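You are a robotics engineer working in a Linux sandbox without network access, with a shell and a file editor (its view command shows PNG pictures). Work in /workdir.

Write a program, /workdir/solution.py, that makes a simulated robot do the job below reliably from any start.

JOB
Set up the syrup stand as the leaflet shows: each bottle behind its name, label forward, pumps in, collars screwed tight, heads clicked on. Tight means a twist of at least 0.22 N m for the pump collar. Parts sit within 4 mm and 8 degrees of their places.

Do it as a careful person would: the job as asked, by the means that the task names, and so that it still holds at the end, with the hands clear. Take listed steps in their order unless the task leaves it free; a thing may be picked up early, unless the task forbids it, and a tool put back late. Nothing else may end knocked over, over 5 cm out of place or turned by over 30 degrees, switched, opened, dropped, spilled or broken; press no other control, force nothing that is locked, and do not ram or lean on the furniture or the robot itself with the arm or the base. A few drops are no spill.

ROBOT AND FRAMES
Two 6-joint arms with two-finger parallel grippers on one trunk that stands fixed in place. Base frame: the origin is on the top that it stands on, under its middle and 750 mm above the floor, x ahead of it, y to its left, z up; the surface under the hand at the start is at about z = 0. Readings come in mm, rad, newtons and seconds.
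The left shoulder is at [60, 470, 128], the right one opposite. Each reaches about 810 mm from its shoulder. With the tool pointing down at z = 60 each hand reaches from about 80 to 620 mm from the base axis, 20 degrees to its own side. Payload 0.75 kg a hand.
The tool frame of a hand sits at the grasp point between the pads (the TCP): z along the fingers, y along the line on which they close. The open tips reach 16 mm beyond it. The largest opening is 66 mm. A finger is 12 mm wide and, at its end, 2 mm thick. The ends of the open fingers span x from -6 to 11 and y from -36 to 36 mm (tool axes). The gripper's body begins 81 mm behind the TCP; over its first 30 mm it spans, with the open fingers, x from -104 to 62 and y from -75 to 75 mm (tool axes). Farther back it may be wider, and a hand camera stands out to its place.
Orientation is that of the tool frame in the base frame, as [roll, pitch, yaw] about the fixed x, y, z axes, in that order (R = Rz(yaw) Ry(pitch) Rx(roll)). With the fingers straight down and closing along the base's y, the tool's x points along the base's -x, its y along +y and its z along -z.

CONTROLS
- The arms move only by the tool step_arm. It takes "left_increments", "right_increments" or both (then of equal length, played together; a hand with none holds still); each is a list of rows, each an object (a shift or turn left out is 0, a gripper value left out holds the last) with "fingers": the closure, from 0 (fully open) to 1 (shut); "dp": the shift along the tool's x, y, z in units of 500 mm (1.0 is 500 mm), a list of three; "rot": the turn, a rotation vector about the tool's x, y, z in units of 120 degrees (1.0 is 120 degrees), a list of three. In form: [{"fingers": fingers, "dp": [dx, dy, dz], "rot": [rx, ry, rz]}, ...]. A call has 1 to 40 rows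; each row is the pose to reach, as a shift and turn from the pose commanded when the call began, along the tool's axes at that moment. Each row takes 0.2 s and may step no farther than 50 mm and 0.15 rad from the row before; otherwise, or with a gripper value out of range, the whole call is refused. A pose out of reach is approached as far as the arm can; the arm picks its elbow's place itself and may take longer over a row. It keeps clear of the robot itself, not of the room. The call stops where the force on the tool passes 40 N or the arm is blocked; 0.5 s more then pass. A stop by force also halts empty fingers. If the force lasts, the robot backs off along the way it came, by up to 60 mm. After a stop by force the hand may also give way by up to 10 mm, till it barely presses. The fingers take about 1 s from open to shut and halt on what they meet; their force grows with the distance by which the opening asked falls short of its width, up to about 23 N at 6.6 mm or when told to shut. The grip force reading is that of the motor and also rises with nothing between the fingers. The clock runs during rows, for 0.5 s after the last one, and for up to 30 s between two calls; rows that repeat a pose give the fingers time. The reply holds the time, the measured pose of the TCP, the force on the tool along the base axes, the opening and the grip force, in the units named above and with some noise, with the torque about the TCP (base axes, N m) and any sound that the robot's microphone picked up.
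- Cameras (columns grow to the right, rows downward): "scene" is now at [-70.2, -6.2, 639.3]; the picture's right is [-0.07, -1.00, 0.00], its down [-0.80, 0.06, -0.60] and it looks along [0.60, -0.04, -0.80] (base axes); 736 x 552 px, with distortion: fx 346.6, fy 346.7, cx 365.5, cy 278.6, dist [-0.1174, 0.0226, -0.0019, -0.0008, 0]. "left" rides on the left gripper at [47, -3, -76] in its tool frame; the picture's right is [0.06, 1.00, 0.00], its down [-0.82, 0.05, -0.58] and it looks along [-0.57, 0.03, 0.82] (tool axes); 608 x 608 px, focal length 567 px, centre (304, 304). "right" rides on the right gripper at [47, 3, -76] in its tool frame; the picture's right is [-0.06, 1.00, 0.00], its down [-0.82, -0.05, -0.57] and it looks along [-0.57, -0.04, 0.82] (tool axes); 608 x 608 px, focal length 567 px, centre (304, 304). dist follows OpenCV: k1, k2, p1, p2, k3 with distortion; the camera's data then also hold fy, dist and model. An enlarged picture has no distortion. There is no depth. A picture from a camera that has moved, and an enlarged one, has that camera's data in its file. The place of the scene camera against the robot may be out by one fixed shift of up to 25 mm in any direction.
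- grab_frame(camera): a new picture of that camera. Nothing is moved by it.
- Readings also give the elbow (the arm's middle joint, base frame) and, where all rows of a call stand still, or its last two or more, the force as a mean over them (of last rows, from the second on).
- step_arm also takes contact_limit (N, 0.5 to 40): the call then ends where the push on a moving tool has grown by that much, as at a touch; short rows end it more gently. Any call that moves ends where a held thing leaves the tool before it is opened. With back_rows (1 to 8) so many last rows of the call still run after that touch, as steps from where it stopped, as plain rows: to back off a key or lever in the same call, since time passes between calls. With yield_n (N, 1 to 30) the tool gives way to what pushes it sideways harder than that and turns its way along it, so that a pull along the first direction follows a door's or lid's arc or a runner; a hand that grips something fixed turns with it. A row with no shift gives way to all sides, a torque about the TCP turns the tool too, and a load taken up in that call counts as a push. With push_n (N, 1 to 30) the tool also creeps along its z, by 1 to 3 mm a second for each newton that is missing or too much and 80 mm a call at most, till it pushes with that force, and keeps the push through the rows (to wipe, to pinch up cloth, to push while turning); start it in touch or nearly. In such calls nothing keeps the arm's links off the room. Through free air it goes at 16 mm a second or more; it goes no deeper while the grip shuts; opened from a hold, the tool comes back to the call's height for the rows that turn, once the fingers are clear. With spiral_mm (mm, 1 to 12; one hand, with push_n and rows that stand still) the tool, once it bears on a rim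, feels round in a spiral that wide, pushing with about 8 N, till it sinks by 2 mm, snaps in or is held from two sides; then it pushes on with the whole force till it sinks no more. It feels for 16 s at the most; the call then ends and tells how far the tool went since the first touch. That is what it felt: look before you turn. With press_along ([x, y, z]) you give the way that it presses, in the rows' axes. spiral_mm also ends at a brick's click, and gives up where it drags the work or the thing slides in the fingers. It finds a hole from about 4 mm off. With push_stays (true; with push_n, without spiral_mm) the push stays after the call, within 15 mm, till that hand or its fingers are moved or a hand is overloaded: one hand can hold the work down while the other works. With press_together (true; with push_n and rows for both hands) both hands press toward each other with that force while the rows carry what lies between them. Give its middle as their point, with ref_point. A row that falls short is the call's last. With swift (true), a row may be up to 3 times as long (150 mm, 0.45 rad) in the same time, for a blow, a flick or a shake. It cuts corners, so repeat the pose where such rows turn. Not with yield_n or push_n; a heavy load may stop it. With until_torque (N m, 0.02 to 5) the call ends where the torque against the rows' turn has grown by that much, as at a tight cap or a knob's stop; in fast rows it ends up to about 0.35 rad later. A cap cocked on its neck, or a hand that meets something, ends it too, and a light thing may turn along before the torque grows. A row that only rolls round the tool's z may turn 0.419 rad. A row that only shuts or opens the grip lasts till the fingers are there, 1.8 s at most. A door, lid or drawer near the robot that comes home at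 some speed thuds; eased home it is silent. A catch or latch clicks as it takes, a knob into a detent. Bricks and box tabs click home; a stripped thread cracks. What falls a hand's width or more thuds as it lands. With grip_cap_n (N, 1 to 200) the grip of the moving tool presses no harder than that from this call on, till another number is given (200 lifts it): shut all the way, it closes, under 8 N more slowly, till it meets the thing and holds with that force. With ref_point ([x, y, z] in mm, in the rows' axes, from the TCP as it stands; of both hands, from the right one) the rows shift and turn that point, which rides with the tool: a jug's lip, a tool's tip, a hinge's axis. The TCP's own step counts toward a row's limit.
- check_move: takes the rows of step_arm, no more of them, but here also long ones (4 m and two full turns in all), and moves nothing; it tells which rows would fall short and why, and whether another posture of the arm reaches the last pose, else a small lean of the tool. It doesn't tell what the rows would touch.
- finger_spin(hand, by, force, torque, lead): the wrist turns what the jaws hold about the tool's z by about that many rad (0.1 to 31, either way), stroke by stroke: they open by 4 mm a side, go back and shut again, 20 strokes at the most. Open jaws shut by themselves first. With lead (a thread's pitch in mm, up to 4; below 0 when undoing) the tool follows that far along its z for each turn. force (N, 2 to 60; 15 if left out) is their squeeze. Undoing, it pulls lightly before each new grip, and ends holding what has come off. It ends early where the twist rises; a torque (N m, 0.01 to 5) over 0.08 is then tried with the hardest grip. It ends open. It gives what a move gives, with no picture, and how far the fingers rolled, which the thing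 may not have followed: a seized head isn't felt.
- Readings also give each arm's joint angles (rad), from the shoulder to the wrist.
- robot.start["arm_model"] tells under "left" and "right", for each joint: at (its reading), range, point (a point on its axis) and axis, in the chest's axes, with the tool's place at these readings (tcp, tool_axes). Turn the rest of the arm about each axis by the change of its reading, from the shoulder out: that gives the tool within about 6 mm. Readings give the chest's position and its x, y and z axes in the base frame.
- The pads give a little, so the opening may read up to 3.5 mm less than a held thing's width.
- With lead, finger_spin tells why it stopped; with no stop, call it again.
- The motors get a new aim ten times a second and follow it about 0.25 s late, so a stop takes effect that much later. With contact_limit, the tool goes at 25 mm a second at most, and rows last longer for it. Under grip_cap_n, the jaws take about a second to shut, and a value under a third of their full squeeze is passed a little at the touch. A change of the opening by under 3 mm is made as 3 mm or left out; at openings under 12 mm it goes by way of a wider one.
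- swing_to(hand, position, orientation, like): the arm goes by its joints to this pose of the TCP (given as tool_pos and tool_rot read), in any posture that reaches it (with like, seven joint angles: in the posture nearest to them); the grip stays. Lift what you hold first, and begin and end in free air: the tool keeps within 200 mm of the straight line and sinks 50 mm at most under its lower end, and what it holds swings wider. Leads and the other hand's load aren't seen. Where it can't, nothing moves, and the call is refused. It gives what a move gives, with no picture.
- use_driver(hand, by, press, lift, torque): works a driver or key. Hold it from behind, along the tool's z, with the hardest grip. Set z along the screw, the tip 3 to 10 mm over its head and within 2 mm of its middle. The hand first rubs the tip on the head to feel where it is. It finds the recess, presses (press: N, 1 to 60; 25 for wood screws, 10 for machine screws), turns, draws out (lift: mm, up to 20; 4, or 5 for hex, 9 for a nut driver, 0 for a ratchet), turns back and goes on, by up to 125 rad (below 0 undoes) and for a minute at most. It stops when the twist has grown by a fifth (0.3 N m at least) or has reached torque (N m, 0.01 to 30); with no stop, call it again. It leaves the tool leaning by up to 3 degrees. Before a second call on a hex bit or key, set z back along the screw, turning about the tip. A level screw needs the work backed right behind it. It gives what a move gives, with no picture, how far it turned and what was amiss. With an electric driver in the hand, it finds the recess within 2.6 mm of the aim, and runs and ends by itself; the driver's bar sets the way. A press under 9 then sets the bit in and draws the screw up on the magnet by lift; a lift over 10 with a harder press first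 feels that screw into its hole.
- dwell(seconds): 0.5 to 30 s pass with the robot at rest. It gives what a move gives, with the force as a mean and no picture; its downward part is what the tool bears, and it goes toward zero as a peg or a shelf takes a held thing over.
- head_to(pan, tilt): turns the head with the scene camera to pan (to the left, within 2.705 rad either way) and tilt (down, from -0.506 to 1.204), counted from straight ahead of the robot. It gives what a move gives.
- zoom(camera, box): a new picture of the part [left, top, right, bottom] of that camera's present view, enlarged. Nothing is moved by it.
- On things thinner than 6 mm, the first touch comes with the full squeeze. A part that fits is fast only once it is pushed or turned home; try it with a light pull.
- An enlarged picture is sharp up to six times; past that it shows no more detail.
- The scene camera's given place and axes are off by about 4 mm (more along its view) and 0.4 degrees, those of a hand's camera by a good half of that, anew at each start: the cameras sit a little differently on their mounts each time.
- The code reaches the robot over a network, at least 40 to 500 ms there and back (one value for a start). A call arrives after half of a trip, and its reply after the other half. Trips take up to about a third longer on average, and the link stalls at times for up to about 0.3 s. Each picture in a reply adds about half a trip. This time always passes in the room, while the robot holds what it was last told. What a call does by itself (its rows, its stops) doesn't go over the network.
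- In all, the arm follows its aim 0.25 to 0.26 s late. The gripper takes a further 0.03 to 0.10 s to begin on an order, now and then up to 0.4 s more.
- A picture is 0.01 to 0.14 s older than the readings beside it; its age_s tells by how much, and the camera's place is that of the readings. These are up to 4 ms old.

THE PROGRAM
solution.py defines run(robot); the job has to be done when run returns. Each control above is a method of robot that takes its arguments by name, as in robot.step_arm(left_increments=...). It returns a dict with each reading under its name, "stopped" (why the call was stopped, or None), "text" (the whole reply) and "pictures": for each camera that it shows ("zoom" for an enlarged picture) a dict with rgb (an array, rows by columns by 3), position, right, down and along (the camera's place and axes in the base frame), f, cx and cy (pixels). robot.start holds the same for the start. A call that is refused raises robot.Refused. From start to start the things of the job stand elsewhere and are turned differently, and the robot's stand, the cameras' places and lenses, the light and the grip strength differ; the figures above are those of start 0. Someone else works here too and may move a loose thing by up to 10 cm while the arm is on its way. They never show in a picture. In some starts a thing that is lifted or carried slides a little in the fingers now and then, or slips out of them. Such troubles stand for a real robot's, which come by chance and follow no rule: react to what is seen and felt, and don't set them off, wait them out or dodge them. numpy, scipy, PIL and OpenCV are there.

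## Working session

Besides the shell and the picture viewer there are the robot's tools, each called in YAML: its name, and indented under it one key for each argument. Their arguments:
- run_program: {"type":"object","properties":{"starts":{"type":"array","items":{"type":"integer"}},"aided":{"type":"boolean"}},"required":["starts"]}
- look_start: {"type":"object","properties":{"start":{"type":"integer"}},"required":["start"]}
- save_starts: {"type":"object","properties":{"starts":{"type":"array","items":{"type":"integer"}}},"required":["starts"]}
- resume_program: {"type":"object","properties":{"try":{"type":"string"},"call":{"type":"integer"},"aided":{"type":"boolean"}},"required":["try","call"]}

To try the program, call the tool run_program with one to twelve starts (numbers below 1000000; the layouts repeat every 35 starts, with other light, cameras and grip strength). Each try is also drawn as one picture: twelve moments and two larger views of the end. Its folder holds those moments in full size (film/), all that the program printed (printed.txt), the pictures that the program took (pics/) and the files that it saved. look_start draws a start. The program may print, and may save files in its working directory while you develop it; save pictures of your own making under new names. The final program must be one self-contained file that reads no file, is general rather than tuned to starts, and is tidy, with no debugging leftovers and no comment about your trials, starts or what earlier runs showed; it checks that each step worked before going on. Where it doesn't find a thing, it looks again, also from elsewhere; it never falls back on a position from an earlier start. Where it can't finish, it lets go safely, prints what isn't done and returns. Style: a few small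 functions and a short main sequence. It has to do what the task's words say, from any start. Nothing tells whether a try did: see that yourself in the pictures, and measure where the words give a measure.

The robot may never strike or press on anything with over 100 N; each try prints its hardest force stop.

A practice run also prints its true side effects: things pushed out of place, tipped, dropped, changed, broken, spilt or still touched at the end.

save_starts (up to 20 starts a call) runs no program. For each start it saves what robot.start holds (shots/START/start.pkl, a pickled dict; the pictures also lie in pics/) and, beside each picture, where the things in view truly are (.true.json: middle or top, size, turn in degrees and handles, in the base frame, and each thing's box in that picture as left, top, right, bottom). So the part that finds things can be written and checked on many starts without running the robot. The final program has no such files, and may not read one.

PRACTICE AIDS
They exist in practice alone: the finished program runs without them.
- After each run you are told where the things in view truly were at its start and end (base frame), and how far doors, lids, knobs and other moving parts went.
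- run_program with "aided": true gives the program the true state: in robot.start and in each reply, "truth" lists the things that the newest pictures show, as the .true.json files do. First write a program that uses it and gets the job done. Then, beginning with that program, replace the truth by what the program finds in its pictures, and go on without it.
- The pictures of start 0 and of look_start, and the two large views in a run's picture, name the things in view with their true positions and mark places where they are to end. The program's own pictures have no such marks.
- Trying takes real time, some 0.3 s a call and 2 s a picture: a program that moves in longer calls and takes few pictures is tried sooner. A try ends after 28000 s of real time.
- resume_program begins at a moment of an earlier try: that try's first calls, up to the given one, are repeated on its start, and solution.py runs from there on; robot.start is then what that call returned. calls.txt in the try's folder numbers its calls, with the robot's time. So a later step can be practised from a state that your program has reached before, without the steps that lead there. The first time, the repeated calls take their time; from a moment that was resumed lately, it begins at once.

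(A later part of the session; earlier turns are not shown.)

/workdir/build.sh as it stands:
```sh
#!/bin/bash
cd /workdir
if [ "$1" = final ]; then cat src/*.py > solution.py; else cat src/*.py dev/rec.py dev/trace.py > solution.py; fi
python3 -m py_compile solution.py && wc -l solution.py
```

```bash
cd /workdir && ./build.sh final && cp -r src old/src_final1 && cat src/c_fit.py src/d_arm.py
```

```text
1442 solution.py


# ---------------------------------------------------------------- fitting shapes to pictures

def sample(image, uv):
    return cv2.remap(image, np.float32(uv), None, cv2.INTER_LINEAR)


class View:
    """An undistorted picture with its camera and its edge maps."""

    def __init__(self, picture):
        self.rgb, self.f = picture["rgb"], picture["f"]
        self.centre = np.array([picture["cx"], picture["cy"]]) - 0.5
        axes = np.array([picture["right"], picture["down"], picture["along"]]).T
        self.pose = frame(picture["position"], Rotation.from_matrix(axes).as_matrix())
        level = np.log(cv2.GaussianBlur(np.float32(self.rgb), (0, 0), 0.8) + 15)
        self.gx, self.gy = cv2.Sobel(level, -1, 1, 0) / 8, cv2.Sobel(level, -1, 0, 1) / 8
        self.fingers, self.blockers, self.maps = [], [], {}

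    def pixels(self, Q):
        """Pixels of points given in the camera's frame."""
        return Q[..., :2] / np.maximum(Q[..., 2:], 1) * self.f + self.centre

    def shows(self, Q):
        """Which points, given in the camera's frame, are in the picture and not hidden."""
        uv = self.pixels(Q)
        ok = (uv > 3).all(-1) & (uv < np.array(self.rgb.shape[1::-1]) - 4).all(-1) & (Q[..., 2] > 20)
        for shape, T in self.fingers + self.blockers:
            M = inv(T) @ self.pose
            ok[ok] = ~shape.hides(apply(M, Q[ok]), M[:3, 3])
        return ok

    def colours(self, T, P):
        """Colours (0..1) at the points P of a thing that stands at T."""
        return sample(self.rgb, self.pixels(apply(inv(self.pose) @ T, P))[None])[0] / np.float32(255)

    def tint(self, T, P, share=1.0):
        """Hue and saturation of the most vivid `share` of those points; the rest may be glare."""
        colours = sorted(self.colours(T, P), key=lambda rgb: rgb.min() / (rgb.max() + 0.01))[:round(share * len(P))]
        return cv2.cvtColor(np.median(colours, 0)[None, None], cv2.COLOR_RGB2HSV)[0, 0, :2]

    def edges(self, blur):
        """Edge strength (0..255) for eight directions, widened by `blur` pixels."""
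        if blur not in self.maps:
            if blur:
                disc = cv2.getStructuringElement(cv2.MORPH_ELLIPSE, (blur | 1, blur | 1))
                maps = [cv2.GaussianBlur(cv2.dilate(m, disc), (0, 0), 0.6 * blur) for m in self.edges(0)]
            else:
                g = [np.sqrt(np.square(self.gx * np.cos(a) + self.gy * np.sin(a)).mean(2))
                     for a in np.arange(8) * np.pi / 8]
                maps = [255 - 255 / (1 + np.square(np.maximum(g[k] - g[k - 4], 0) / 0.02)) for k in range(8)]
            self.maps[blur] = np.uint8(maps)
            self.maps[blur][:, [0, -1]] = self.maps[blur][:, :, [0, -1]] = 0
        return self.maps[blur]

    def edge_at(self, blur, u, v, normal):
        maps = self.edges(blur)
        way = np.round(np.arctan2(normal[..., 1], normal[..., 0]) * 8 / np.pi).astype(int) % 8
        return maps[way, (v + 0.5).astype(int).clip(0, maps.shape[1] - 1),
                    (u + 0.5).astype(int).clip(0, maps.shape[2] - 1)] / np.float32(255)

    def outline(self, shape, M):
        """Indices of the edge points that show of a shape that stands at M in the camera's frame."""
        i = shape.outline(inv(M)[:3, 3])
        return i[self.shows(apply(M, shape.points[i]))]

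    def trace(self, shape, M, i):
        """Pixels and normals of some edge points of a shape that stands at M in the camera's frame."""
        uv = self.pixels(apply(M, shape.points[i]))
        t = self.pixels(apply(M, shape.points[i] + shape.along[i])) - uv
        return uv, t[:, ::-1] * [1, -1] / (norm(t, axis=1, keepdims=True) + 1e-9)

    def evidence(self, shape, T, chance):
        """By how much more than by `chance` the outline of a shape that stands at T lies on edges."""
        M = inv(self.pose) @ T
        i = self.outline(shape, M)
        uv, normal = self.trace(shape, M, i)
        return shape.weight[i] @ (self.edge_at(3, *uv.T, normal) - chance)


def linearise(shape, view, to_camera, x, root):
    """The outline's pixels, their normals, their change with the whitened unknowns, and their weights."""
    M = to_camera(x)
    i = view.outline(shape, M)
    uv, normal = view.trace(shape, M, i)
    moved = [view.pixels(apply(to_camera(x + 1e-3 * column), shape.points[i])) for column in root.T]
    return uv, normal, (np.stack(moved, -1) - uv[..., None]) * 1e3, shape.weight[i]


def search(view, uv, normal, J, weight, z0, blurs, size=1500):
    """Coarse-to-fine random search for the step that lays the outline on edges."""
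    rng, n = np.random.default_rng(0), len(z0)
    tries = np.vstack([np.zeros(n), 1.2 * rng.normal(size=(3 * size, n)) - z0])
    motion = np.einsum("nia,nib->ab", J, J) / len(J)
    for blur in blurs:
        on_edges = [weight @ view.edge_at(blur, *(uv.T[..., None] + J.swapaxes(0, 1) @ some.T), normal[:, None])
                    for some in np.array_split(tries, len(tries) // 150)]
        score = np.hstack(on_edges) / weight.sum() - 0.004 * np.square(tries + z0).sum(1)
        best = tries[np.argsort(-score)[:size // 15]]
        jitter = np.linalg.cholesky(inv(4 * np.eye(n) + motion * min(n, 6) / max(blur, 1) ** 2))
        tries = np.vstack([best, np.repeat(best, 14, 0) + rng.normal(size=(14 * len(best), n)) @ jitter.T])
    return best[0]


def snap(view, uv, normal, J, weight, z0, reach):
    """Robust least-squares step onto the nearest edges; also its information and the outline's support."""
    s = np.linspace(-reach, reach, 33)
    at = uv[:, None] + s[:, None] * normal[:, None]
    g = np.square(sample(view.gx, at) * normal[:, None, :1] + sample(view.gy, at) * normal[:, None, 1:]).mean(2)
    strength = ((g > np.roll(g, 1, 1)) & (g >= np.roll(g, -1, 1)) & (np.abs(s) < reach)) * g / (g + 0.015 ** 2)
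    j = (strength * np.exp(-2 * (s / reach) ** 2)).argmax(1)
    found, A, z = weight * strength[np.arange(len(j)), j], np.einsum("ni,nia->na", normal, J), np.zeros(len(z0))
    for _ in range(6):
        miss = s[j] - A @ z
        w = found / (1 + (4 * miss / reach) ** 2) / 1.5 ** 2
        info = A.T @ (A * w[:, None]) + np.eye(len(z))
        z = np.linalg.solve(info, A.T @ (w * s[j]) - z0)
    return z, info, found[np.abs(miss) < 0.6 * reach].sum() / weight.sum()


def fit(shape, view, to_camera, x0, spread):
    """Unknowns near x0 for which `to_camera(x)` lays the shape on the view; their spread; the support (0..1)."""
    root, z, rough = np.linalg.cholesky(spread), np.zeros(len(x0)), ((9, 9, 5, 5), (3, 3, 0, 0))
    for stage in (*rough, 4, 3, 2.5, 2):
        outline = linearise(shape, view, to_camera, x0 + root @ z, root)
        if outline[3].sum() < 10:
            return x0, spread, 0.0
        if stage in rough:
            z += search(view, *outline, z, stage)
        else:
            step, info, support = snap(view, *outline, z, stage)
            z += step
    return x0 + root @ z, root @ inv(info) @ root.T, support


def best_turn(shape, view, pose):
    """The turn about its own axis that lays the most of a shape's outline on edges; small turns are favoured."""
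    return max(range(-180, 180, 6),
               key=lambda yaw: view.evidence(shape, pose @ upright(yaw=yaw), 0.5) - min(0.12 * abs(yaw), 7))


def scan(shape, view, spots, yaws, step):
    """Rows (score, x, y, z, yaw) that tell how well the shape, stood on each spot, lies on the view's edges."""
    rows, to_camera, tiles = [np.zeros((0, 5))], inv(view.pose), spots // (25 * step)
    for tile in np.unique(tiles, axis=0):
        here = spots[(tiles == tile).all(1)]
        middle = here.mean(0)
        shifts = np.float32((here - middle) @ view.pose[:3, :3])
        blur, scores = int(np.clip(step * view.f / apply(to_camera, middle)[2], 3, 15)) | 1, []
        for yaw in yaws:
            M = to_camera @ upright(*middle, yaw)
            i = shape.outline(inv(M)[:3, 3])
            u, v = view.pixels(np.float32(apply(M, shape.points[i])) + shifts[:, None]).T
            scores.append(np.average(view.edge_at(blur, u, v, view.trace(shape, M, i)[1][:, None]), 0, shape.weight[i]))
        rows.append(np.c_[np.max(scores, 0), here, np.take(yaws, np.argmax(scores, 0))])
    return np.vstack(rows)


# ---------------------------------------------------------------- arms

UPPER_ARM, ELBOW_OFFSET, FOREARM, WRIST = 305.94, 0.1974, 300.0, 199.7
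JOINT_RANGE = np.array([[-3.0, -1.75, -1.0, -2.9, 0.25, -2.95], [3.0, 1.18, 3.05, 2.9, 2.15, 2.95]])
SAG, DEAD_BAND = np.array([0, 15, 6, 0, 1, 0]) / 1000, np.array([2.5, 10, 6, 2, 2, 2]) / 1000


class Arm:
    """One arm, moved in true poses: its readings are corrected by `error`, which is found by eye."""

    def __init__(self, robot, name):
        self.robot, self.name = robot, name
        self.shoulder = np.add(robot.start["arm_model"][name]["point"][1], robot.start["chest position"])
        # joint offsets, camera mount, arm base
        self.error = np.zeros(18)
        self.spread = spread_of([1.5, 1, 1, 4, 2, 1.5], [2] * 3, [0.3] * 3, [12, 12, 3], [0.3] * 3)
        self.way = np.zeros(6)  # the direction in which each joint last went
        self.friction = 5.0     # the most that `bears` has read in free air
        self.load = self.held = None    # the part in the hand and its pose there
        self.origin = self.goal = None  # where that was taken and where it is to go
        self.read(robot.start)
        self.mount = inv(self.forward(self.q)) @ View(robot.start["pictures"][name]).pose

    def forward(self, q):
        """Tool poses as read, for joint angles."""
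        waist, upper, fore = q[..., 0], q[..., 1] + ELBOW_OFFSET, q[..., 1] + q[..., 2]
        out, up = (UPPER_ARM * f(upper) + FOREARM * f(fore) for f in (np.sin, np.cos))
        wrist = self.shoulder + np.stack([out * np.cos(waist), out * np.sin(waist), up], -1)
        turn = Rotation.from_euler("ZY", np.stack([waist, fore], -1)) * Rotation.from_euler("ZYZ", q[..., 3:])
        return frame(wrist, turn.as_matrix()) @ upright(z=WRIST)

    def reach_for(self, T):
        """The wrist's places for tool poses, and the angles of waist, upper arm and elbow that bring it there."""
        wrist = T[..., :3, 3] - WRIST * T[..., :3, 2]
        x, y, z = (wrist - self.shoulder).T
        cosine = (x * x + y * y + z * z - UPPER_ARM ** 2 - FOREARM ** 2) / (2 * UPPER_ARM * FOREARM)
        bend = np.arccos(np.clip(cosine, -1, 1))
        upper = np.arctan2(np.hypot(x, y), z) - np.arctan2(FOREARM * np.sin(bend), UPPER_ARM + FOREARM * np.cos(bend))
        return wrist, np.arctan2(y, x), upper, bend

    def inverse(self, T):
        """Joint angles for tool poses as read."""
        _, waist, upper, bend = self.reach_for(T)
        forearm = Rotation.from_euler("ZY", np.stack([waist, upper + bend], -1))
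        wrist = (forearm.inv() * Rotation.from_matrix(T[..., :3, :3])).as_euler("ZYZ")
        return np.concatenate([np.stack([waist, upper - ELBOW_OFFSET, bend + ELBOW_OFFSET], -1), wrist], -1)

    def forearm(self, T):
        """Points along the forearm for each tool pose."""
        wrist, waist, upper, bend = self.reach_for(T)
        out, up = np.sin(upper + bend), np.cos(upper + bend)
        return wrist[:, None] - np.c_[out * np.cos(waist), out * np.sin(waist), up][:, None] * grid((40, 241, 50))

    def base(self, error):
        return frame(self.shoulder) @ nudge(error[12:]) @ frame(-self.shoulder)

    def tool(self):
        return self.base(self.error) @ self.forward(self.q + np.radians(self.error[:6]))

    def camera(self, q, error):
        return self.base(error) @ self.forward(q + np.radians(error[:6])) @ self.mount @ nudge(error[6:12])

    def joints(self, T):
        """Joint readings at which the tool truly is at T."""
        return self.inverse(inv(self.base(self.error)) @ T) - np.radians(self.error[:6])

    def room(self, T):
        """How far the joints are from their ends (rad), and the arm from full stretch and from the mast (170 mm)."""
        q, (x, y, _) = self.joints(T), self.reach_for(T)[0].T
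        reach = (UPPER_ARM + FOREARM) * np.cos((q[..., 2] - ELBOW_OFFSET) / 2)
        free = np.minimum(600 - reach, np.hypot(x, np.maximum(y * np.sign(self.shoulder[1]), 0)) - 75)
        return np.minimum(np.minimum(q - JOINT_RANGE[0], JOINT_RANGE[1] - q).min(-1), free / 170)

    def aimed(self, T, point, up=0):
        """Tool poses, shifted level till the camera sees a point that many degrees above the picture's middle."""
        camera = T @ self.mount @ nudge([0, 0, 0, up, 0, 0])
        eye, ray = camera[..., :3, 3], camera[..., :3, 2]
        return frame(point - eye - ray * (point[2] - eye[..., 2:]) / ray[..., 2:]) @ T

    def bearing(self, T):
        """The direction from the shoulder to a pose."""
        return np.degrees(np.arctan2(*(T[:3, 3] - self.shoulder)[1::-1]))

    def line(self, poses, step=30):
        """Poses, one a row, on straight lines through the given ones, easing in and out."""
        marks = []
        for T in poses:
            yaw, *lean = Rotation.from_matrix((T @ DOWN)[:3, :3]).as_euler("ZYX", degrees=True)
            marks.append(np.r_[T[:3, 3], self.bearing(T) + wrap(yaw - self.bearing(T)), lean])
        rows = []
        for a, b in zip(marks, marks[1:]):
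            size = max(norm((b - a)[:3]) / step, np.abs(b - a)[3:].sum() / 5.5)
            n = int(size + min(size, 2)) + 1
            speed = np.minimum(np.minimum(np.arange(n), np.arange(n)[::-1]) + 1, 3)
            rows += list(a + np.outer(speed.cumsum() / speed.sum(), b - a))
        rows = np.array(rows)
        return frame(rows[:, :3], Rotation.from_euler("ZYX", rows[:, 3:], degrees=True).as_matrix()) @ DOWN

    def read(self, reply):
        value = lambda key: np.array(reply[f"{self.name}_{key}"], float)
        self.q = self.inverse(frame(value("tool_pos"), Rotation.from_euler("xyz", value("tool_rot")).as_matrix()))
        self.opening, self.twist = float(value("opening")), -value("moment") @ self.tool()[:3, 2]
        # the upward force on the tool, taken from the shoulder's torque, which friction blurs least
        (*out, up), (*level, vertical) = self.tool()[:3, 3] - self.shoulder, value("ft_force")
        self.bears = vertical - up * np.dot(level, out) / np.dot(out, out)
        return reply

    def rows(self, path):
        """Rows that lead through true poses; a joint that turns round is led across its dead band."""
        way, mark = self.way, self.q
        aims = [mark - SAG + way * DEAD_BAND]
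        for q in np.minimum(self.joints(path), JOINT_RANGE[1] + 0.035):
            moved = np.abs(q - mark) > 0.002
            way, mark = np.where(moved, np.sign(q - mark), way), np.where(moved, q, mark)
            aims.append(q - SAG + way * DEAD_BAND)
        aims = self.forward(np.array(aims))
        return [{"dp": (D[:3, 3] / 500).tolist(), "rot": (rotvec(D) / np.radians(120)).tolist()}
                for D in inv(aims[0]) @ aims[1:]], way

    def play(self, rows, **options):
        return self.read(self.robot.step_arm(**{self.name + "_increments": rows}, **options))

    def follow(self, path, **options):
        if self.room(path).min() < -0.15:
            raise Trouble(f"the {self.name} arm cannot reach")
        for part in np.array_split(path, len(path) // 39 + 1):
            rows, self.way = self.rows(part)
            reply = self.play(rows + rows[-1:], **options)
            if reply["stopped"]:
                break
        return reply

    def move(self, T, step=30, **options):
        return self.follow(self.line([self.tool(), T], step), **options)

    def settle(self, T):
        """Correct the tool's pose till the readings say that it is at T."""
        for _ in range(3):
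            if max(norm((T - self.tool())[:3, 3] * [1, 1, 0.6]), 60 * norm(rotvec(inv(T) @ self.tool()))) > 1.3:
                self.move(T, 10)

    def creep(self, T, step, force=2.5):
        """Go on to T in short moves till the tool bears `force` or something snaps; tells whether it did snap."""
        way, miss = (T - self.tool())[:3, 3], 0
        for left in np.linspace(1, 0, int(norm(way) / step) + 2)[1:]:
            aim = frame(-left * way) @ T
            reply = self.move(aim + 0.35 * miss, 10)
            miss, snapped = self.tool() - aim, "snap" in reply["text"]
            if snapped or reply["stopped"] or self.bears > self.friction + force:
                break
        if self.bears > self.friction + 1:
            self.move(frame(way / norm(way) * (self.friction - self.bears) / 2.5) @ self.tool(), 10)
        return snapped

    def grip(self, opening, **options):
        """Set the fingers' opening; 0 shuts them on what is between."""
        return self.play([{"fingers": float(np.clip(1 - opening / 66, 0, 1))}] * 2, **options)

    def roll(self, by, **options):
        """Turn the hand about its own axis (rad)."""
        n = int(abs(by) / 0.4) + 1
        return self.play([{"rot": [0, 0, np.degrees(by) * (k + 1) / n / 120]} for k in range(n)], **options)

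    def holds(self, kind):
        return abs(self.opening - kind.width) < 4

    def fingers(self):
        return [(shape, self.tool() @ upright(y=side * self.opening / 2)) for side, shape in FINGERS.items()]

    def look(self):
        view = View(self.robot.grab_frame(camera=self.name)["pictures"][self.name])
        self.q = self.inverse(view.pose @ inv(self.mount))
        view.pose, view.fingers = self.camera(self.q, self.error), self.fingers()
        if self.load:
            self.load.pose = self.tool() @ self.held
        return view
```

```bash
cd /workdir && cat src/e_cell.py
```

```text
# ---------------------------------------------------------------- knowing where things are

FIXED = 0.01  # the spread of what is not to be fitted


class Eyes:
    """What is on the table, in a frame whose heights count from the stand's foot."""

    def __init__(self, robot):
        self.robot, self.arms = robot, [Arm(robot, "left"), Arm(robot, "right")]
        self.things, self.mistaken, self.slots = [], [], [Slot(y) for y in (-85, 0, 85)]
        self.sunk, self.scene, self.stand, self.rack = 0, None, None, None

    def others(self, *skip):
        """Shapes and poses of everything known but `skip`, the robot's own feet included."""
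        feet = [(ARM_BASE.shape, arm.base(arm.error) @ upright(*arm.shoulder[:2])) for arm in self.arms]
        return feet + [(MAST.shape, upright())] + [(t.kind.shape, t.pose) for t in self.things if t not in skip]

    def placed(self):
        return [part for slot in self.slots for part in slot.parts]

    def loose(self, kind):
        return [t for t in self.things if t.kind in (kind, kind.fallen) and t not in self.placed()]

    def missing(self, kind):
        return 3 - sum(t.kind in (kind, kind.fallen) for t in self.things)

    def forget(self, thing):
        """Give up a part that is not where it was thought to be, if it is one that can stray."""
        if thing.kind is HEAD or (thing.kind is not PUMP and thing not in self.placed()):
            for things in (self.things, *(slot.parts for slot in self.slots)):
                things[:] = [t for t in things if t is not thing]
            self.mistaken.append(thing)

    def seat(self, slot, height=0):
        """A pose over a pocket's floor, with x towards the name plate."""
        return self.stand.pose @ upright(0, slot.y, 10 + height, 180)

    def zoom(self, corners):
        """An enlarged scene picture that takes in the given points."""
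        uv = self.scene.pixels(apply(inv(self.scene.pose), corners))
        limits = np.r_[uv.min(0).clip(0), np.minimum(uv.max(0), self.scene.rgb.shape[1::-1])]
        view = View(self.robot.zoom(camera="scene", box=[int(x) for x in limits])["pictures"]["zoom"])
        view.pose, view.fingers = raised(view.pose, -self.sunk), self.arms[0].fingers() + self.arms[1].fingers()
        return view

    def overview(self):
        return self.zoom(box(0, 650, -520, 400, 0, 270))

    def close_up(self, thing):
        points = thing.kind.shape.sparse
        return self.zoom(apply(thing.pose, box(*np.c_[points.min(0) - 22, points.max(0) + 22].ravel())))

    def locate(self, view, thing, sigmas, axes=None):
        """The pose near the thing's own that matches the view best, and its support; a spout is sought all round.

        The sigmas are of shifts and of turns about its grip, along its own axes or the given ones."""
        view.blockers, kind = self.others(thing), thing.kind
        spread = spread_of(sigmas[:5], sigmas[5] if len(kind.yaws) > 1 else FIXED)

        def match(pose):
            pivot = frame(apply(pose, [0, 0, kind.grip]), (pose if axes is None else axes)[:3, :3])
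            moved = lambda x: pivot @ nudge(x) @ inv(pivot) @ pose
            x, _, support = fit(kind.shape, view, lambda x: inv(view.pose) @ moved(x), np.zeros(6), spread)
            return moved(x), support

        pose, support = match(thing.pose)
        turn = best_turn(kind.shape, view, pose) if kind is HEAD else 0
        return match(pose @ upright(yaw=turn)) if turn else (pose, support)

    def relocate(self, view, thing, near, far, axes=None):
        """As `locate`, with the near sigmas unless the far ones, if any, give a clearly better match."""
        little = self.locate(view, thing, near, axes)
        more = self.locate(view, thing, far, axes) if far else little
        return more if more[1] > little[1] + 0.05 else little

    def in_sight(self, view, thing, points):
        view.blockers = self.others(thing)
        return view.shows(apply(inv(view.pose) @ thing.pose, points)).mean() > 0.7

    def gaps(self, points, *skip):
        """How far each point is from the nearest thing."""
        return np.min([shape.distance(T, points) for shape, T in self.others(*skip)], 0)

    def find(self, kind, views, count):
        """Add the best matches for things of a kind that stand on the table, `count` at the most."""
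        found, top = [], [0, 0, 0.75 * kind.shape.sparse[:, 2].max()]
        for view in views:
            view.blockers, spots = self.others(), grid(*[(*side, kind.step) for side in kind.area], (1,))
            spots = spots[view.shows(apply(inv(view.pose), spots + top))]
            rows = scan(kind.shape, view, spots[self.gaps(spots + top) > kind.width / 3], kind.yaws, kind.step)
            for score, *spot, yaw in rows[np.argsort(-rows[:, 0])][:400]:
                if score < kind.sure - 0.1:
                    break
                view.blockers, thing = self.others(), Thing(kind, upright(*spot, yaw))
                if all(apart(t.pose, thing.pose) > 25 + kind.width for t in found) \
                        and all(apart(t.pose, thing.pose) > 12 for t in self.mistaken if t.kind is kind) \
                        and view.shows(apply(inv(view.pose), [np.add(spot, top)]))[0]:
                    thing.pose, support = self.locate(view, thing, (kind.step, kind.step, 1.5, FIXED, FIXED, 4))
                    thing.quality = (score + support) / 2 * self.plausible(view, thing)
                    found.append(thing)
                    if thing.quality > kind.sure:
                        self.things.append(thing)
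        best = sorted((t for t in found if t in self.things), key=lambda t: -t.quality)[:count]
        self.things = [t for t in self.things if t not in found] + best
        return best

    def find_missing(self, kind, views):
        for sought in (kind, kind.fallen):
            if sought and self.missing(kind):
                self.find(sought, views, self.missing(kind))

    def plausible(self, view, thing):
        """Note a bottle's hue. A fallen one has to lie free and be vivid but not like wood; a collar is golden."""
        if thing.kind is BOTTLE:
            thing.hue = view.tint(thing.pose, box(-20, 20, -20, 20, 101, 101) + box(-23, 23, -18, 18, 99, 99), 0.5)[0]
        if thing.kind is FALLEN:
            top = apply(thing.pose, grid((-60, 30, 6), (-18, 19, 6), (48, 49)))
            shown = top[view.shows(apply(inv(view.pose), top))]
            thing.hue, saturation = view.tint(frame(), shown, 0.33) if len(shown) > 30 else (0, 0)
            return saturation > 0.5 and not 12 < thing.hue < 33 and self.gaps(top - (0, 0, 24)).min() > 0
        if thing.kind is COLLAR:
            hue, saturation = view.tint(thing.pose, lathe((11, 18), (14, 16), n=12))
            return 28 < hue < 85 and saturation > 0.22
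        return True

    def read_plate(self, view, slot):
        """The hue of a slot's name plate; not a number if that is hidden."""
        patch = grid((-42, -41), (slot.y + 23, slot.y + 30), (14, 24))
        return view.tint(self.stand.pose, patch)[0] if self.in_sight(view, self.stand, patch) else np.nan

    def read_faces(self, view, bottle):
        """Note for each face that shows whether it has the label's rows: band, pale strip, name, pale field."""
        pose, support = self.locate(view, bottle, (3, 3, 1.5, FIXED, FIXED, 3))
        for yaw in range(0, 360, 90):
            eye = apply(inv(pose @ upright(yaw=yaw)), view.pose[:3, 3]) - (25, 0, 60)
            points = apply(upright(yaw=yaw), [(25, y, z + dz) for z in (82, 77, 70, 52) for dz in range(-4, 5)
                                              for y in range(-14, 15)])
            if support > BOTTLE.least and eye[0] > 0.2 * norm(eye) and self.in_sight(view, bottle, points):
                colours = view.colours(pose, points).reshape(4, 9, -1, 3).mean(2)
                band, strip, name, paper = np.log(colours.min(2) + 0.04)
                pale = np.minimum(strip, paper)
                bottle.faces[yaw] = np.minimum(pale - name, (pale - band) / 3).max() > 0.1

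    def find_stand(self, view):
        """Find the stand and count the heights from its foot; tells whether it is there."""
        if not self.find(STAND, [view], 1):
            return False
        self.stand = self.things[-1]
        self.stand.pose, _ = self.locate(self.close_up(self.stand), self.stand, (5, 5, 12, FIXED, FIXED, 1))
        self.sunk = self.stand.pose[2, 3]
        for posed in (self.stand, self.scene, view):
            posed.pose = raised(posed.pose, -self.sunk)
        return True

    def find_furniture(self):
        """Find the stand, the leaflet and the rack with its pumps, if need be with the head turned otherwise."""
        for pan, tilt in ((0, 1.05), (-0.25, 0.95), (0.1, 1.2)):
            self.robot.head_to(pan=pan, tilt=tilt)
            self.scene = View(self.robot.grab_frame(camera="scene")["pictures"]["scene"])
            self.things, self.sunk = [], 0
            if self.find_stand(whole := self.overview()):
                self.find(LEAFLET, [whole], 1)
                if self.find(RACK, [whole], 1):
                    self.rack = self.things[-1]
                    self.things += [Thing(PUMP, self.rack.pose @ upright(0, y, 124)) for y in (-55, 0, 55)]
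                    return
        raise Trouble("the stand and the rack are not both to be seen")

    def track(self, carrier):
        """Follow the stand or the rack, with what it carries, if it has been shifted; tells whether it has."""
        load = self.placed() if carrier is self.stand else [t for t in self.loose(PUMP) if t.pose[2, 3] < 130]
        pose, support = self.locate(self.close_up(carrier), carrier, (4, 4, FIXED, FIXED, FIXED, 1.5))
        if support < 0.55:
            known, self.things = self.things, [t for t in self.things if t not in (carrier, *load)]
            found = self.find(carrier.kind, [self.overview()], 1)
            self.things, pose = known, (*found, carrier)[0].pose
        shift = pose @ inv(carrier.pose)
        if max(apart(shift @ end, end) for end in (carrier.pose @ upright(y=y) for y in (-85, 85))) < 2:
            return False
        for thing in (carrier, *load):
            thing.pose = shift @ thing.pose
        return True

    def find_parts(self):
        """Forget the loose parts that have gone from their places and look for all that are missing."""
        views = [self.zoom(box(*TABLE[0], *side, 0, 140)) for side in ((-70, TABLE[1][1]), (TABLE[1][0], -40))]
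        for kind in (BOTTLE, COLLAR, HEAD):
            for thing in self.loose(kind):
                supports = [self.locate(view, thing, (2, 2, 2, FIXED, FIXED, 2))[1] for view in views
                            if thing.pose[2, 3] < 20 and self.in_sight(view, thing, thing.kind.shape.sparse)]
                if max(supports, default=1) < 0.62:
                    self.things.remove(thing)
        for kind in (BOTTLE, COLLAR, HEAD):
            self.find_missing(kind, views)


# ---------------------------------------------------------------- planning moves

CRUISE, HOVER, BLOCKED = 215, 45, 1e4  # the hand's least height under way; its distance for a last look; a cost
YAWS = np.arange(-180, 180, 10)


@cache
def grasps(kind, opening):
    """Tool poses in a part's frame, by tilt and yaw: as the fingers come, as they hold, and a penalty.

    Fingers that come at a head askew push its spout aside as they shut. If it lies right across their way, slanting
    ones can go in deeper and turn it first."""
    tilts = np.arange(-60, 61, 15) if kind is FALLEN else [0, 10, -10, 20, -20, 30, -30, 45, 55]
    tilt, yaw = np.meshgrid(tilts, [0, 180] if kind is FALLEN else YAWS, indexing="ij")
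    skew = np.where(np.abs(yaw) < 115, yaw, wrap(yaw + 180)) * (kind is HEAD)
    across, backwards = np.abs(skew) > 60, np.abs(yaw) > 115
    tool = lambda turn, lean, deep: (upright(yaw=turn) @ hand_pose([17 * deep, 0, kind.grip - 1.5 * deep], 0, lean)
                                     @ upright(z=-8 - abs(lean) / 15))
    come, hold = (np.vectorize(tool, signature="(),(),()->(4,4)")(turn, tilt, across)
                  for turn in (yaw, yaw - skew + skew.clip(-40, 40)))
    overhang = 11 + 0.3 * np.where(backwards, tilt, -tilt)  # of a finger, on the spout's side
    on_spout = opening / 2 * np.cos(np.radians(skew)) - 3.1 < overhang * np.abs(np.sin(np.radians(skew)))
    barred = np.where(across, tilt < 45, on_spout)
    return come, hold, 0.8 * np.abs(tilt) + np.maximum(np.abs(skew) - 25, 0) + 100 * across + BLOCKED * barred


class Cell(Eyes):
    """The two arms among the things."""

    def cost(self, arm, poses, opening, skip=(), loaded=False, margin=22, limits=(-2, 0.04)):
        """A penalty for each tool pose that lies flat or nears a thing, the table or the end of the arm's reach.

        `limits` are the least gap and the least room that will do."""
        balls = hand_balls(opening)
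        if loaded:
            balls = np.vstack([balls, np.pad(apply(arm.held, arm.load.kind.shape.sparse), ((0, 0), (0, 1)))])
        P = apply(poses, balls[:, :3])
        gaps = np.minimum(self.gaps(P, arm.load, *skip), np.where(balls[:, 3] > 15, P[..., 2], np.inf))
        gap = np.minimum((gaps - balls[:, 3]).min(1), self.gaps(arm.forearm(poses), arm.load).min(1) - 32)
        room = arm.room(poses)
        return (np.maximum(margin - gap, 0) ** 3 / 80 + np.clip(4 - gap, 0, 6) * 30
                + np.square(np.maximum(0.35 - room, 0)) * 500
                + BLOCKED * ((gap < limits[0]) | (room < limits[1]) | (poses[:, 2, 2] > -0.35)))

    def site_cost(self, arm, thing, site, G, taking=False):
        """The penalty for leaving or taking a part at `site` with each of the grasps G."""
        T = (site @ G).reshape(-1, 4, 4)
        own = [t for t in self.things if t.kind.grip and apart(t.pose, site) < 15]
        back, up = lifted(T @ upright(z=-HOVER)), lifted if taking else raised
        poses = (*np.linspace(T, back, 5), up(T, 30), up(T, thing.kind.stages[0]),
                 *[at_least(back, z) for z in (120, 165, CRUISE)])
        if taking:
            opening, limits = thing.opening, (-7 if thing.hemmed else -2, 0.04)
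        else:  # a plan allows for the part sitting a little otherwise in the hand
            opening, limits = thing.kind.opening, (-1, -0.04) if thing is arm.load else (5, 0.04)
        return np.max([self.cost(arm, P, opening, own, limits=limits) for P in poses], 0).reshape(G.shape[:-2])

    def plan(self, thing, start, goal):
        """Cost, arm and grasp (as the fingers come, as they hold) for one hand to bring a part from start to goal."""
        options, (come, hold, penalty) = [], grasps(thing.kind, thing.opening)
        if thing.kind is HEAD and goal[2, 3] > 0:  # it is held and seen best from above
            penalty = penalty + np.square(lean_of(hold)) / 4
        for arm in self.arms:
            if max(apart(site, frame(arm.shoulder)) for site in (start, goal)) < 750:
                leave = self.site_cost(arm, thing, goal, hold)
                if len(thing.kind.yaws) == 1:
                    leave = leave.min(1, keepdims=True)
                else:  # a long roll of the wrist is awkward, the more so with the hand tilted
                    rolls = [arm.joints((site @ hold).reshape(-1, 4, 4))[:, 5] for site in (start, goal)]
                    leave += np.square(np.subtract(*rolls)).reshape(leave.shape) * (0.5 + lean_of(hold) / 15)
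                total = self.site_cost(arm, thing, start, come, taking=True) + leave + penalty
                for other, grasp in thing.tried:
                    total += 120 * (other is arm) * np.exp(-np.square(come - grasp)[..., :3, :3].sum((2, 3)) / 0.4)
                best = np.unravel_index(total.argmin(), total.shape)
                options.append((total[best], arm, come[best], hold[best]))
        return min(options, key=lambda option: option[0], default=(2 * BLOCKED, None, None, None))

    def free_sites(self, thing, *near):
        """Some poses in which a part could stand free on the table, near the given ones."""
        free, spots = grid((130, 431, 20), (-340, 161, 20), (10, 11)), []
        free = free[self.gaps(np.array([free, free + (0, 0, 100)]), thing).min(0) > 55]
        for spot in sorted(free, key=lambda p: max(norm(p - site[:3, 3]) for site in near)):
            if len(spots) < 6 and all(norm(spot - other) > 50 for other in spots):
                spots.append(spot)
        yaws = range(0, 360, 30 if thing.kind is FALLEN else 90)[:len(thing.kind.yaws)]
        sites = [upright(x, y, 0, yaw) for x, y, _ in spots for yaw in yaws]
        return [site for site in sites if self.gaps(apply(site, thing.kind.shape.sparse), thing).min() > 8]

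    def leaving(self, arm, goal):
        """Cost and pose for leaving the held part at a goal; a round one is turned as suits the hand."""
        yaws = YAWS if len(arm.load.kind.yaws) == 1 else np.zeros(1)
        turns = np.array([upright(yaw=yaw) for yaw in yaws])
        cost = self.site_cost(arm, arm.load, goal, turns @ inv(arm.held))
        best = np.argmin(cost + 0.03 * np.abs(wrap(yaws + yaw_of(goal) - yaw_of(arm.load.pose))))
        return cost[best], goal @ turns[best]

    def halfway(self, thing, goal, arm=None):
        """Cost and pose of the best free place on the table for taking anew a part, which `arm` may hold already."""
        sites = self.free_sites(thing, thing.pose, goal)
        costs = [(self.leaving(arm, site) if arm else self.plan(thing, thing.pose, site))[0]
                 + self.plan(thing, site, goal)[0] for site in sites]
        return (min(costs), sites[np.argmin(costs)]) if sites else (BLOCKED, arm and arm.origin)

    def route(self, arm, T):
        """The best path to T: up, across and down; if need be by way of one more point, and turning only there."""
        start, best = arm.tool(), (BLOCKED, None)
        floor = max(start[2, 3], T[2, 3]) if arm.load else CRUISE
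        shifts = sorted(grid((-180, 181, 45), (-180, 181, 45)), key=norm)
        ends = lifted(np.array([start, T]))
        direct = arm.line(ends)
        for on_the_spot, shift, z in product((0, 1), shifts, floor + np.array([0, 15, 45, 90, 150])):
            detour = (norm(shift) + z - floor) / 3 + 40 * on_the_spot
            if detour < best[0]:
                via = upright(*shift) @ direct[len(direct) // 2]
                turning = [frame(via[:3, 3], end[:3, :3]) for end in ends]
                vias = turning if on_the_spot else [via] if shift.any() else []
                path = arm.line([start, ends[0], *at_least(np.array([ends[0], *vias, ends[1]]), z), ends[1], T])
                low = path[:, 2, 3] < z - 0.1
                cost = self.cost(arm, path, arm.opening, loaded=bool(arm.load), limits=(np.where(low, -8, 7), -0.11))
                total = np.where(low.cumprod(), np.minimum(cost, 200), cost).sum() + detour
                best = min(best, (total, path), key=lambda option: option[0])
        if best[1] is None:
            raise Trouble(f"there is no free way for the {arm.name} hand")
        return best[1]

    def park(self, *arms):
        for arm in arms or self.arms:
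            T = hand_pose([320, np.sign(arm.shoulder[1]) * 480, 280], 0)
            if apart(arm.tool(), T) > 30 or arm.tool()[2, 3] < 250:
                arm.follow(self.route(arm, T))

    def travel(self, arm, T):
        self.park(*[other for other in self.arms if other is not arm])
        if arm.follow(self.route(arm, T))["stopped"] or norm((arm.tool() - T)[:3, 3]) > 20:
            raise Trouble(f"the {arm.name} hand was stopped on its way")
        arm.friction = np.clip(arm.bears, arm.friction, 9)

    def observe(self, point, yaw=None, tilt=0, arms=None):
        """Look at a point with a hand's camera, as nearly towards `yaw` as can be; None if no arm gets there."""
        options, turns = [], grid((-90, 91, 15), (-30, 46, 15))
        for arm in arms or self.arms:
            ahead = arm.bearing(frame(point)) if yaw is None else yaw
            poses = arm.aimed(np.array([hand_pose([0, 0, CRUISE], ahead + turn, lean) for turn, lean in turns]), point)
            cost = self.cost(arm, poses, 66, margin=30) + 0.5 * np.abs(turns - (0, tilt)).sum(1)
            if yaw is None:
                rays = point + np.linspace(0, 0.6, 20)[:, None, None] * ((poses @ arm.mount)[:, :3, 3] - point)
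                cost += 200 * (self.gaps(rays).min(0) < 5)
            options.append((cost.min(), arm, poses[cost.argmin()]))
        cost, arm, T = min(options, key=lambda option: option[0])
        if cost < BLOCKED:
            self.travel(arm, T)
            return arm.look()

    def calibrate(self, arm):
        """Learn how far the arm's readings are off from views of the stand, the best match first."""
        def match(view, q):
            view.blockers = self.others(self.stand)
            return fit(STAND.shape, view, lambda error: inv(arm.camera(q, error)) @ self.stand.pose,
                       arm.error, arm.spread + spread_of([0.03] * 6, [0] * 12))

        side, views = np.sign(arm.shoulder[1]), []
        for turn, tilt, along in ((0, 0, 40), (65, 0, 0), (20, 15, 60), (-45, 30, 40), (-25, -15, 0), (-110, 0, 60)):
            point = apply(self.stand.pose, [0, side * along, 20])
            if view := self.observe(point, arm.bearing(self.stand.pose) + side * turn, tilt, [arm]):
                views.append((view, arm.q))
        for used in range(max(len(views), 3)):
            matches = [match(*view) for view in views]
            supports = [support for _, _, support in matches]
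            if max(supports, default=0) > 0.6:
                arm.error, arm.spread, _ = matches[np.argmax(supports)]
                del views[np.argmax(supports)]
            elif used < 3:
                raise Trouble(f"the {arm.name} hand's camera does not make out the stand")

    def survey(self):
        self.park()
        self.track(self.stand)
        if self.loose(PUMP):
            self.track(self.rack)
        self.find_parts()

    def comb(self, kind):
        """Look for missing parts with the hands' cameras, first where the scene camera does not see."""
        spots = grid(*[(*side, 20) for side in kind.area], (10, 11))
        spots, self.scene.blockers = spots[self.gaps(spots) > 15], self.others()
        worth = np.where(self.scene.shows(apply(inv(self.scene.pose), spots)), 1.0, 10)
        worth /= 200 + norm(spots - (self.stand if kind is BOTTLE else self.rack).pose[:3, 3], axis=1)
        near = norm(spots[:, None] - spots, axis=2) < 60
        while self.missing(kind) and worth.any():
            best = np.argmax((near @ worth) * (worth > 0))
            worth[near[best]] = 0
            if view := self.observe(spots[best]):
                self.find_missing(kind, [view])
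                worth[view.shows(apply(inv(view.pose), spots[:, None] + box(-15, 15, -15, 15, 0, 0))).all(1)] = 0

    def seek(self, kind):
        """The loose parts of a kind."""
        if self.missing(kind) and kind is not PUMP:
            self.comb(kind)
        if not self.loose(kind):
            self.things += [t for t in self.mistaken if t.kind is kind and t.pose[2, 3] > 100]  # may be on its stem yet
            self.mistaken = []
            raise Trouble(f"no {kind.name} is to be found")
        return self.loose(kind)
```

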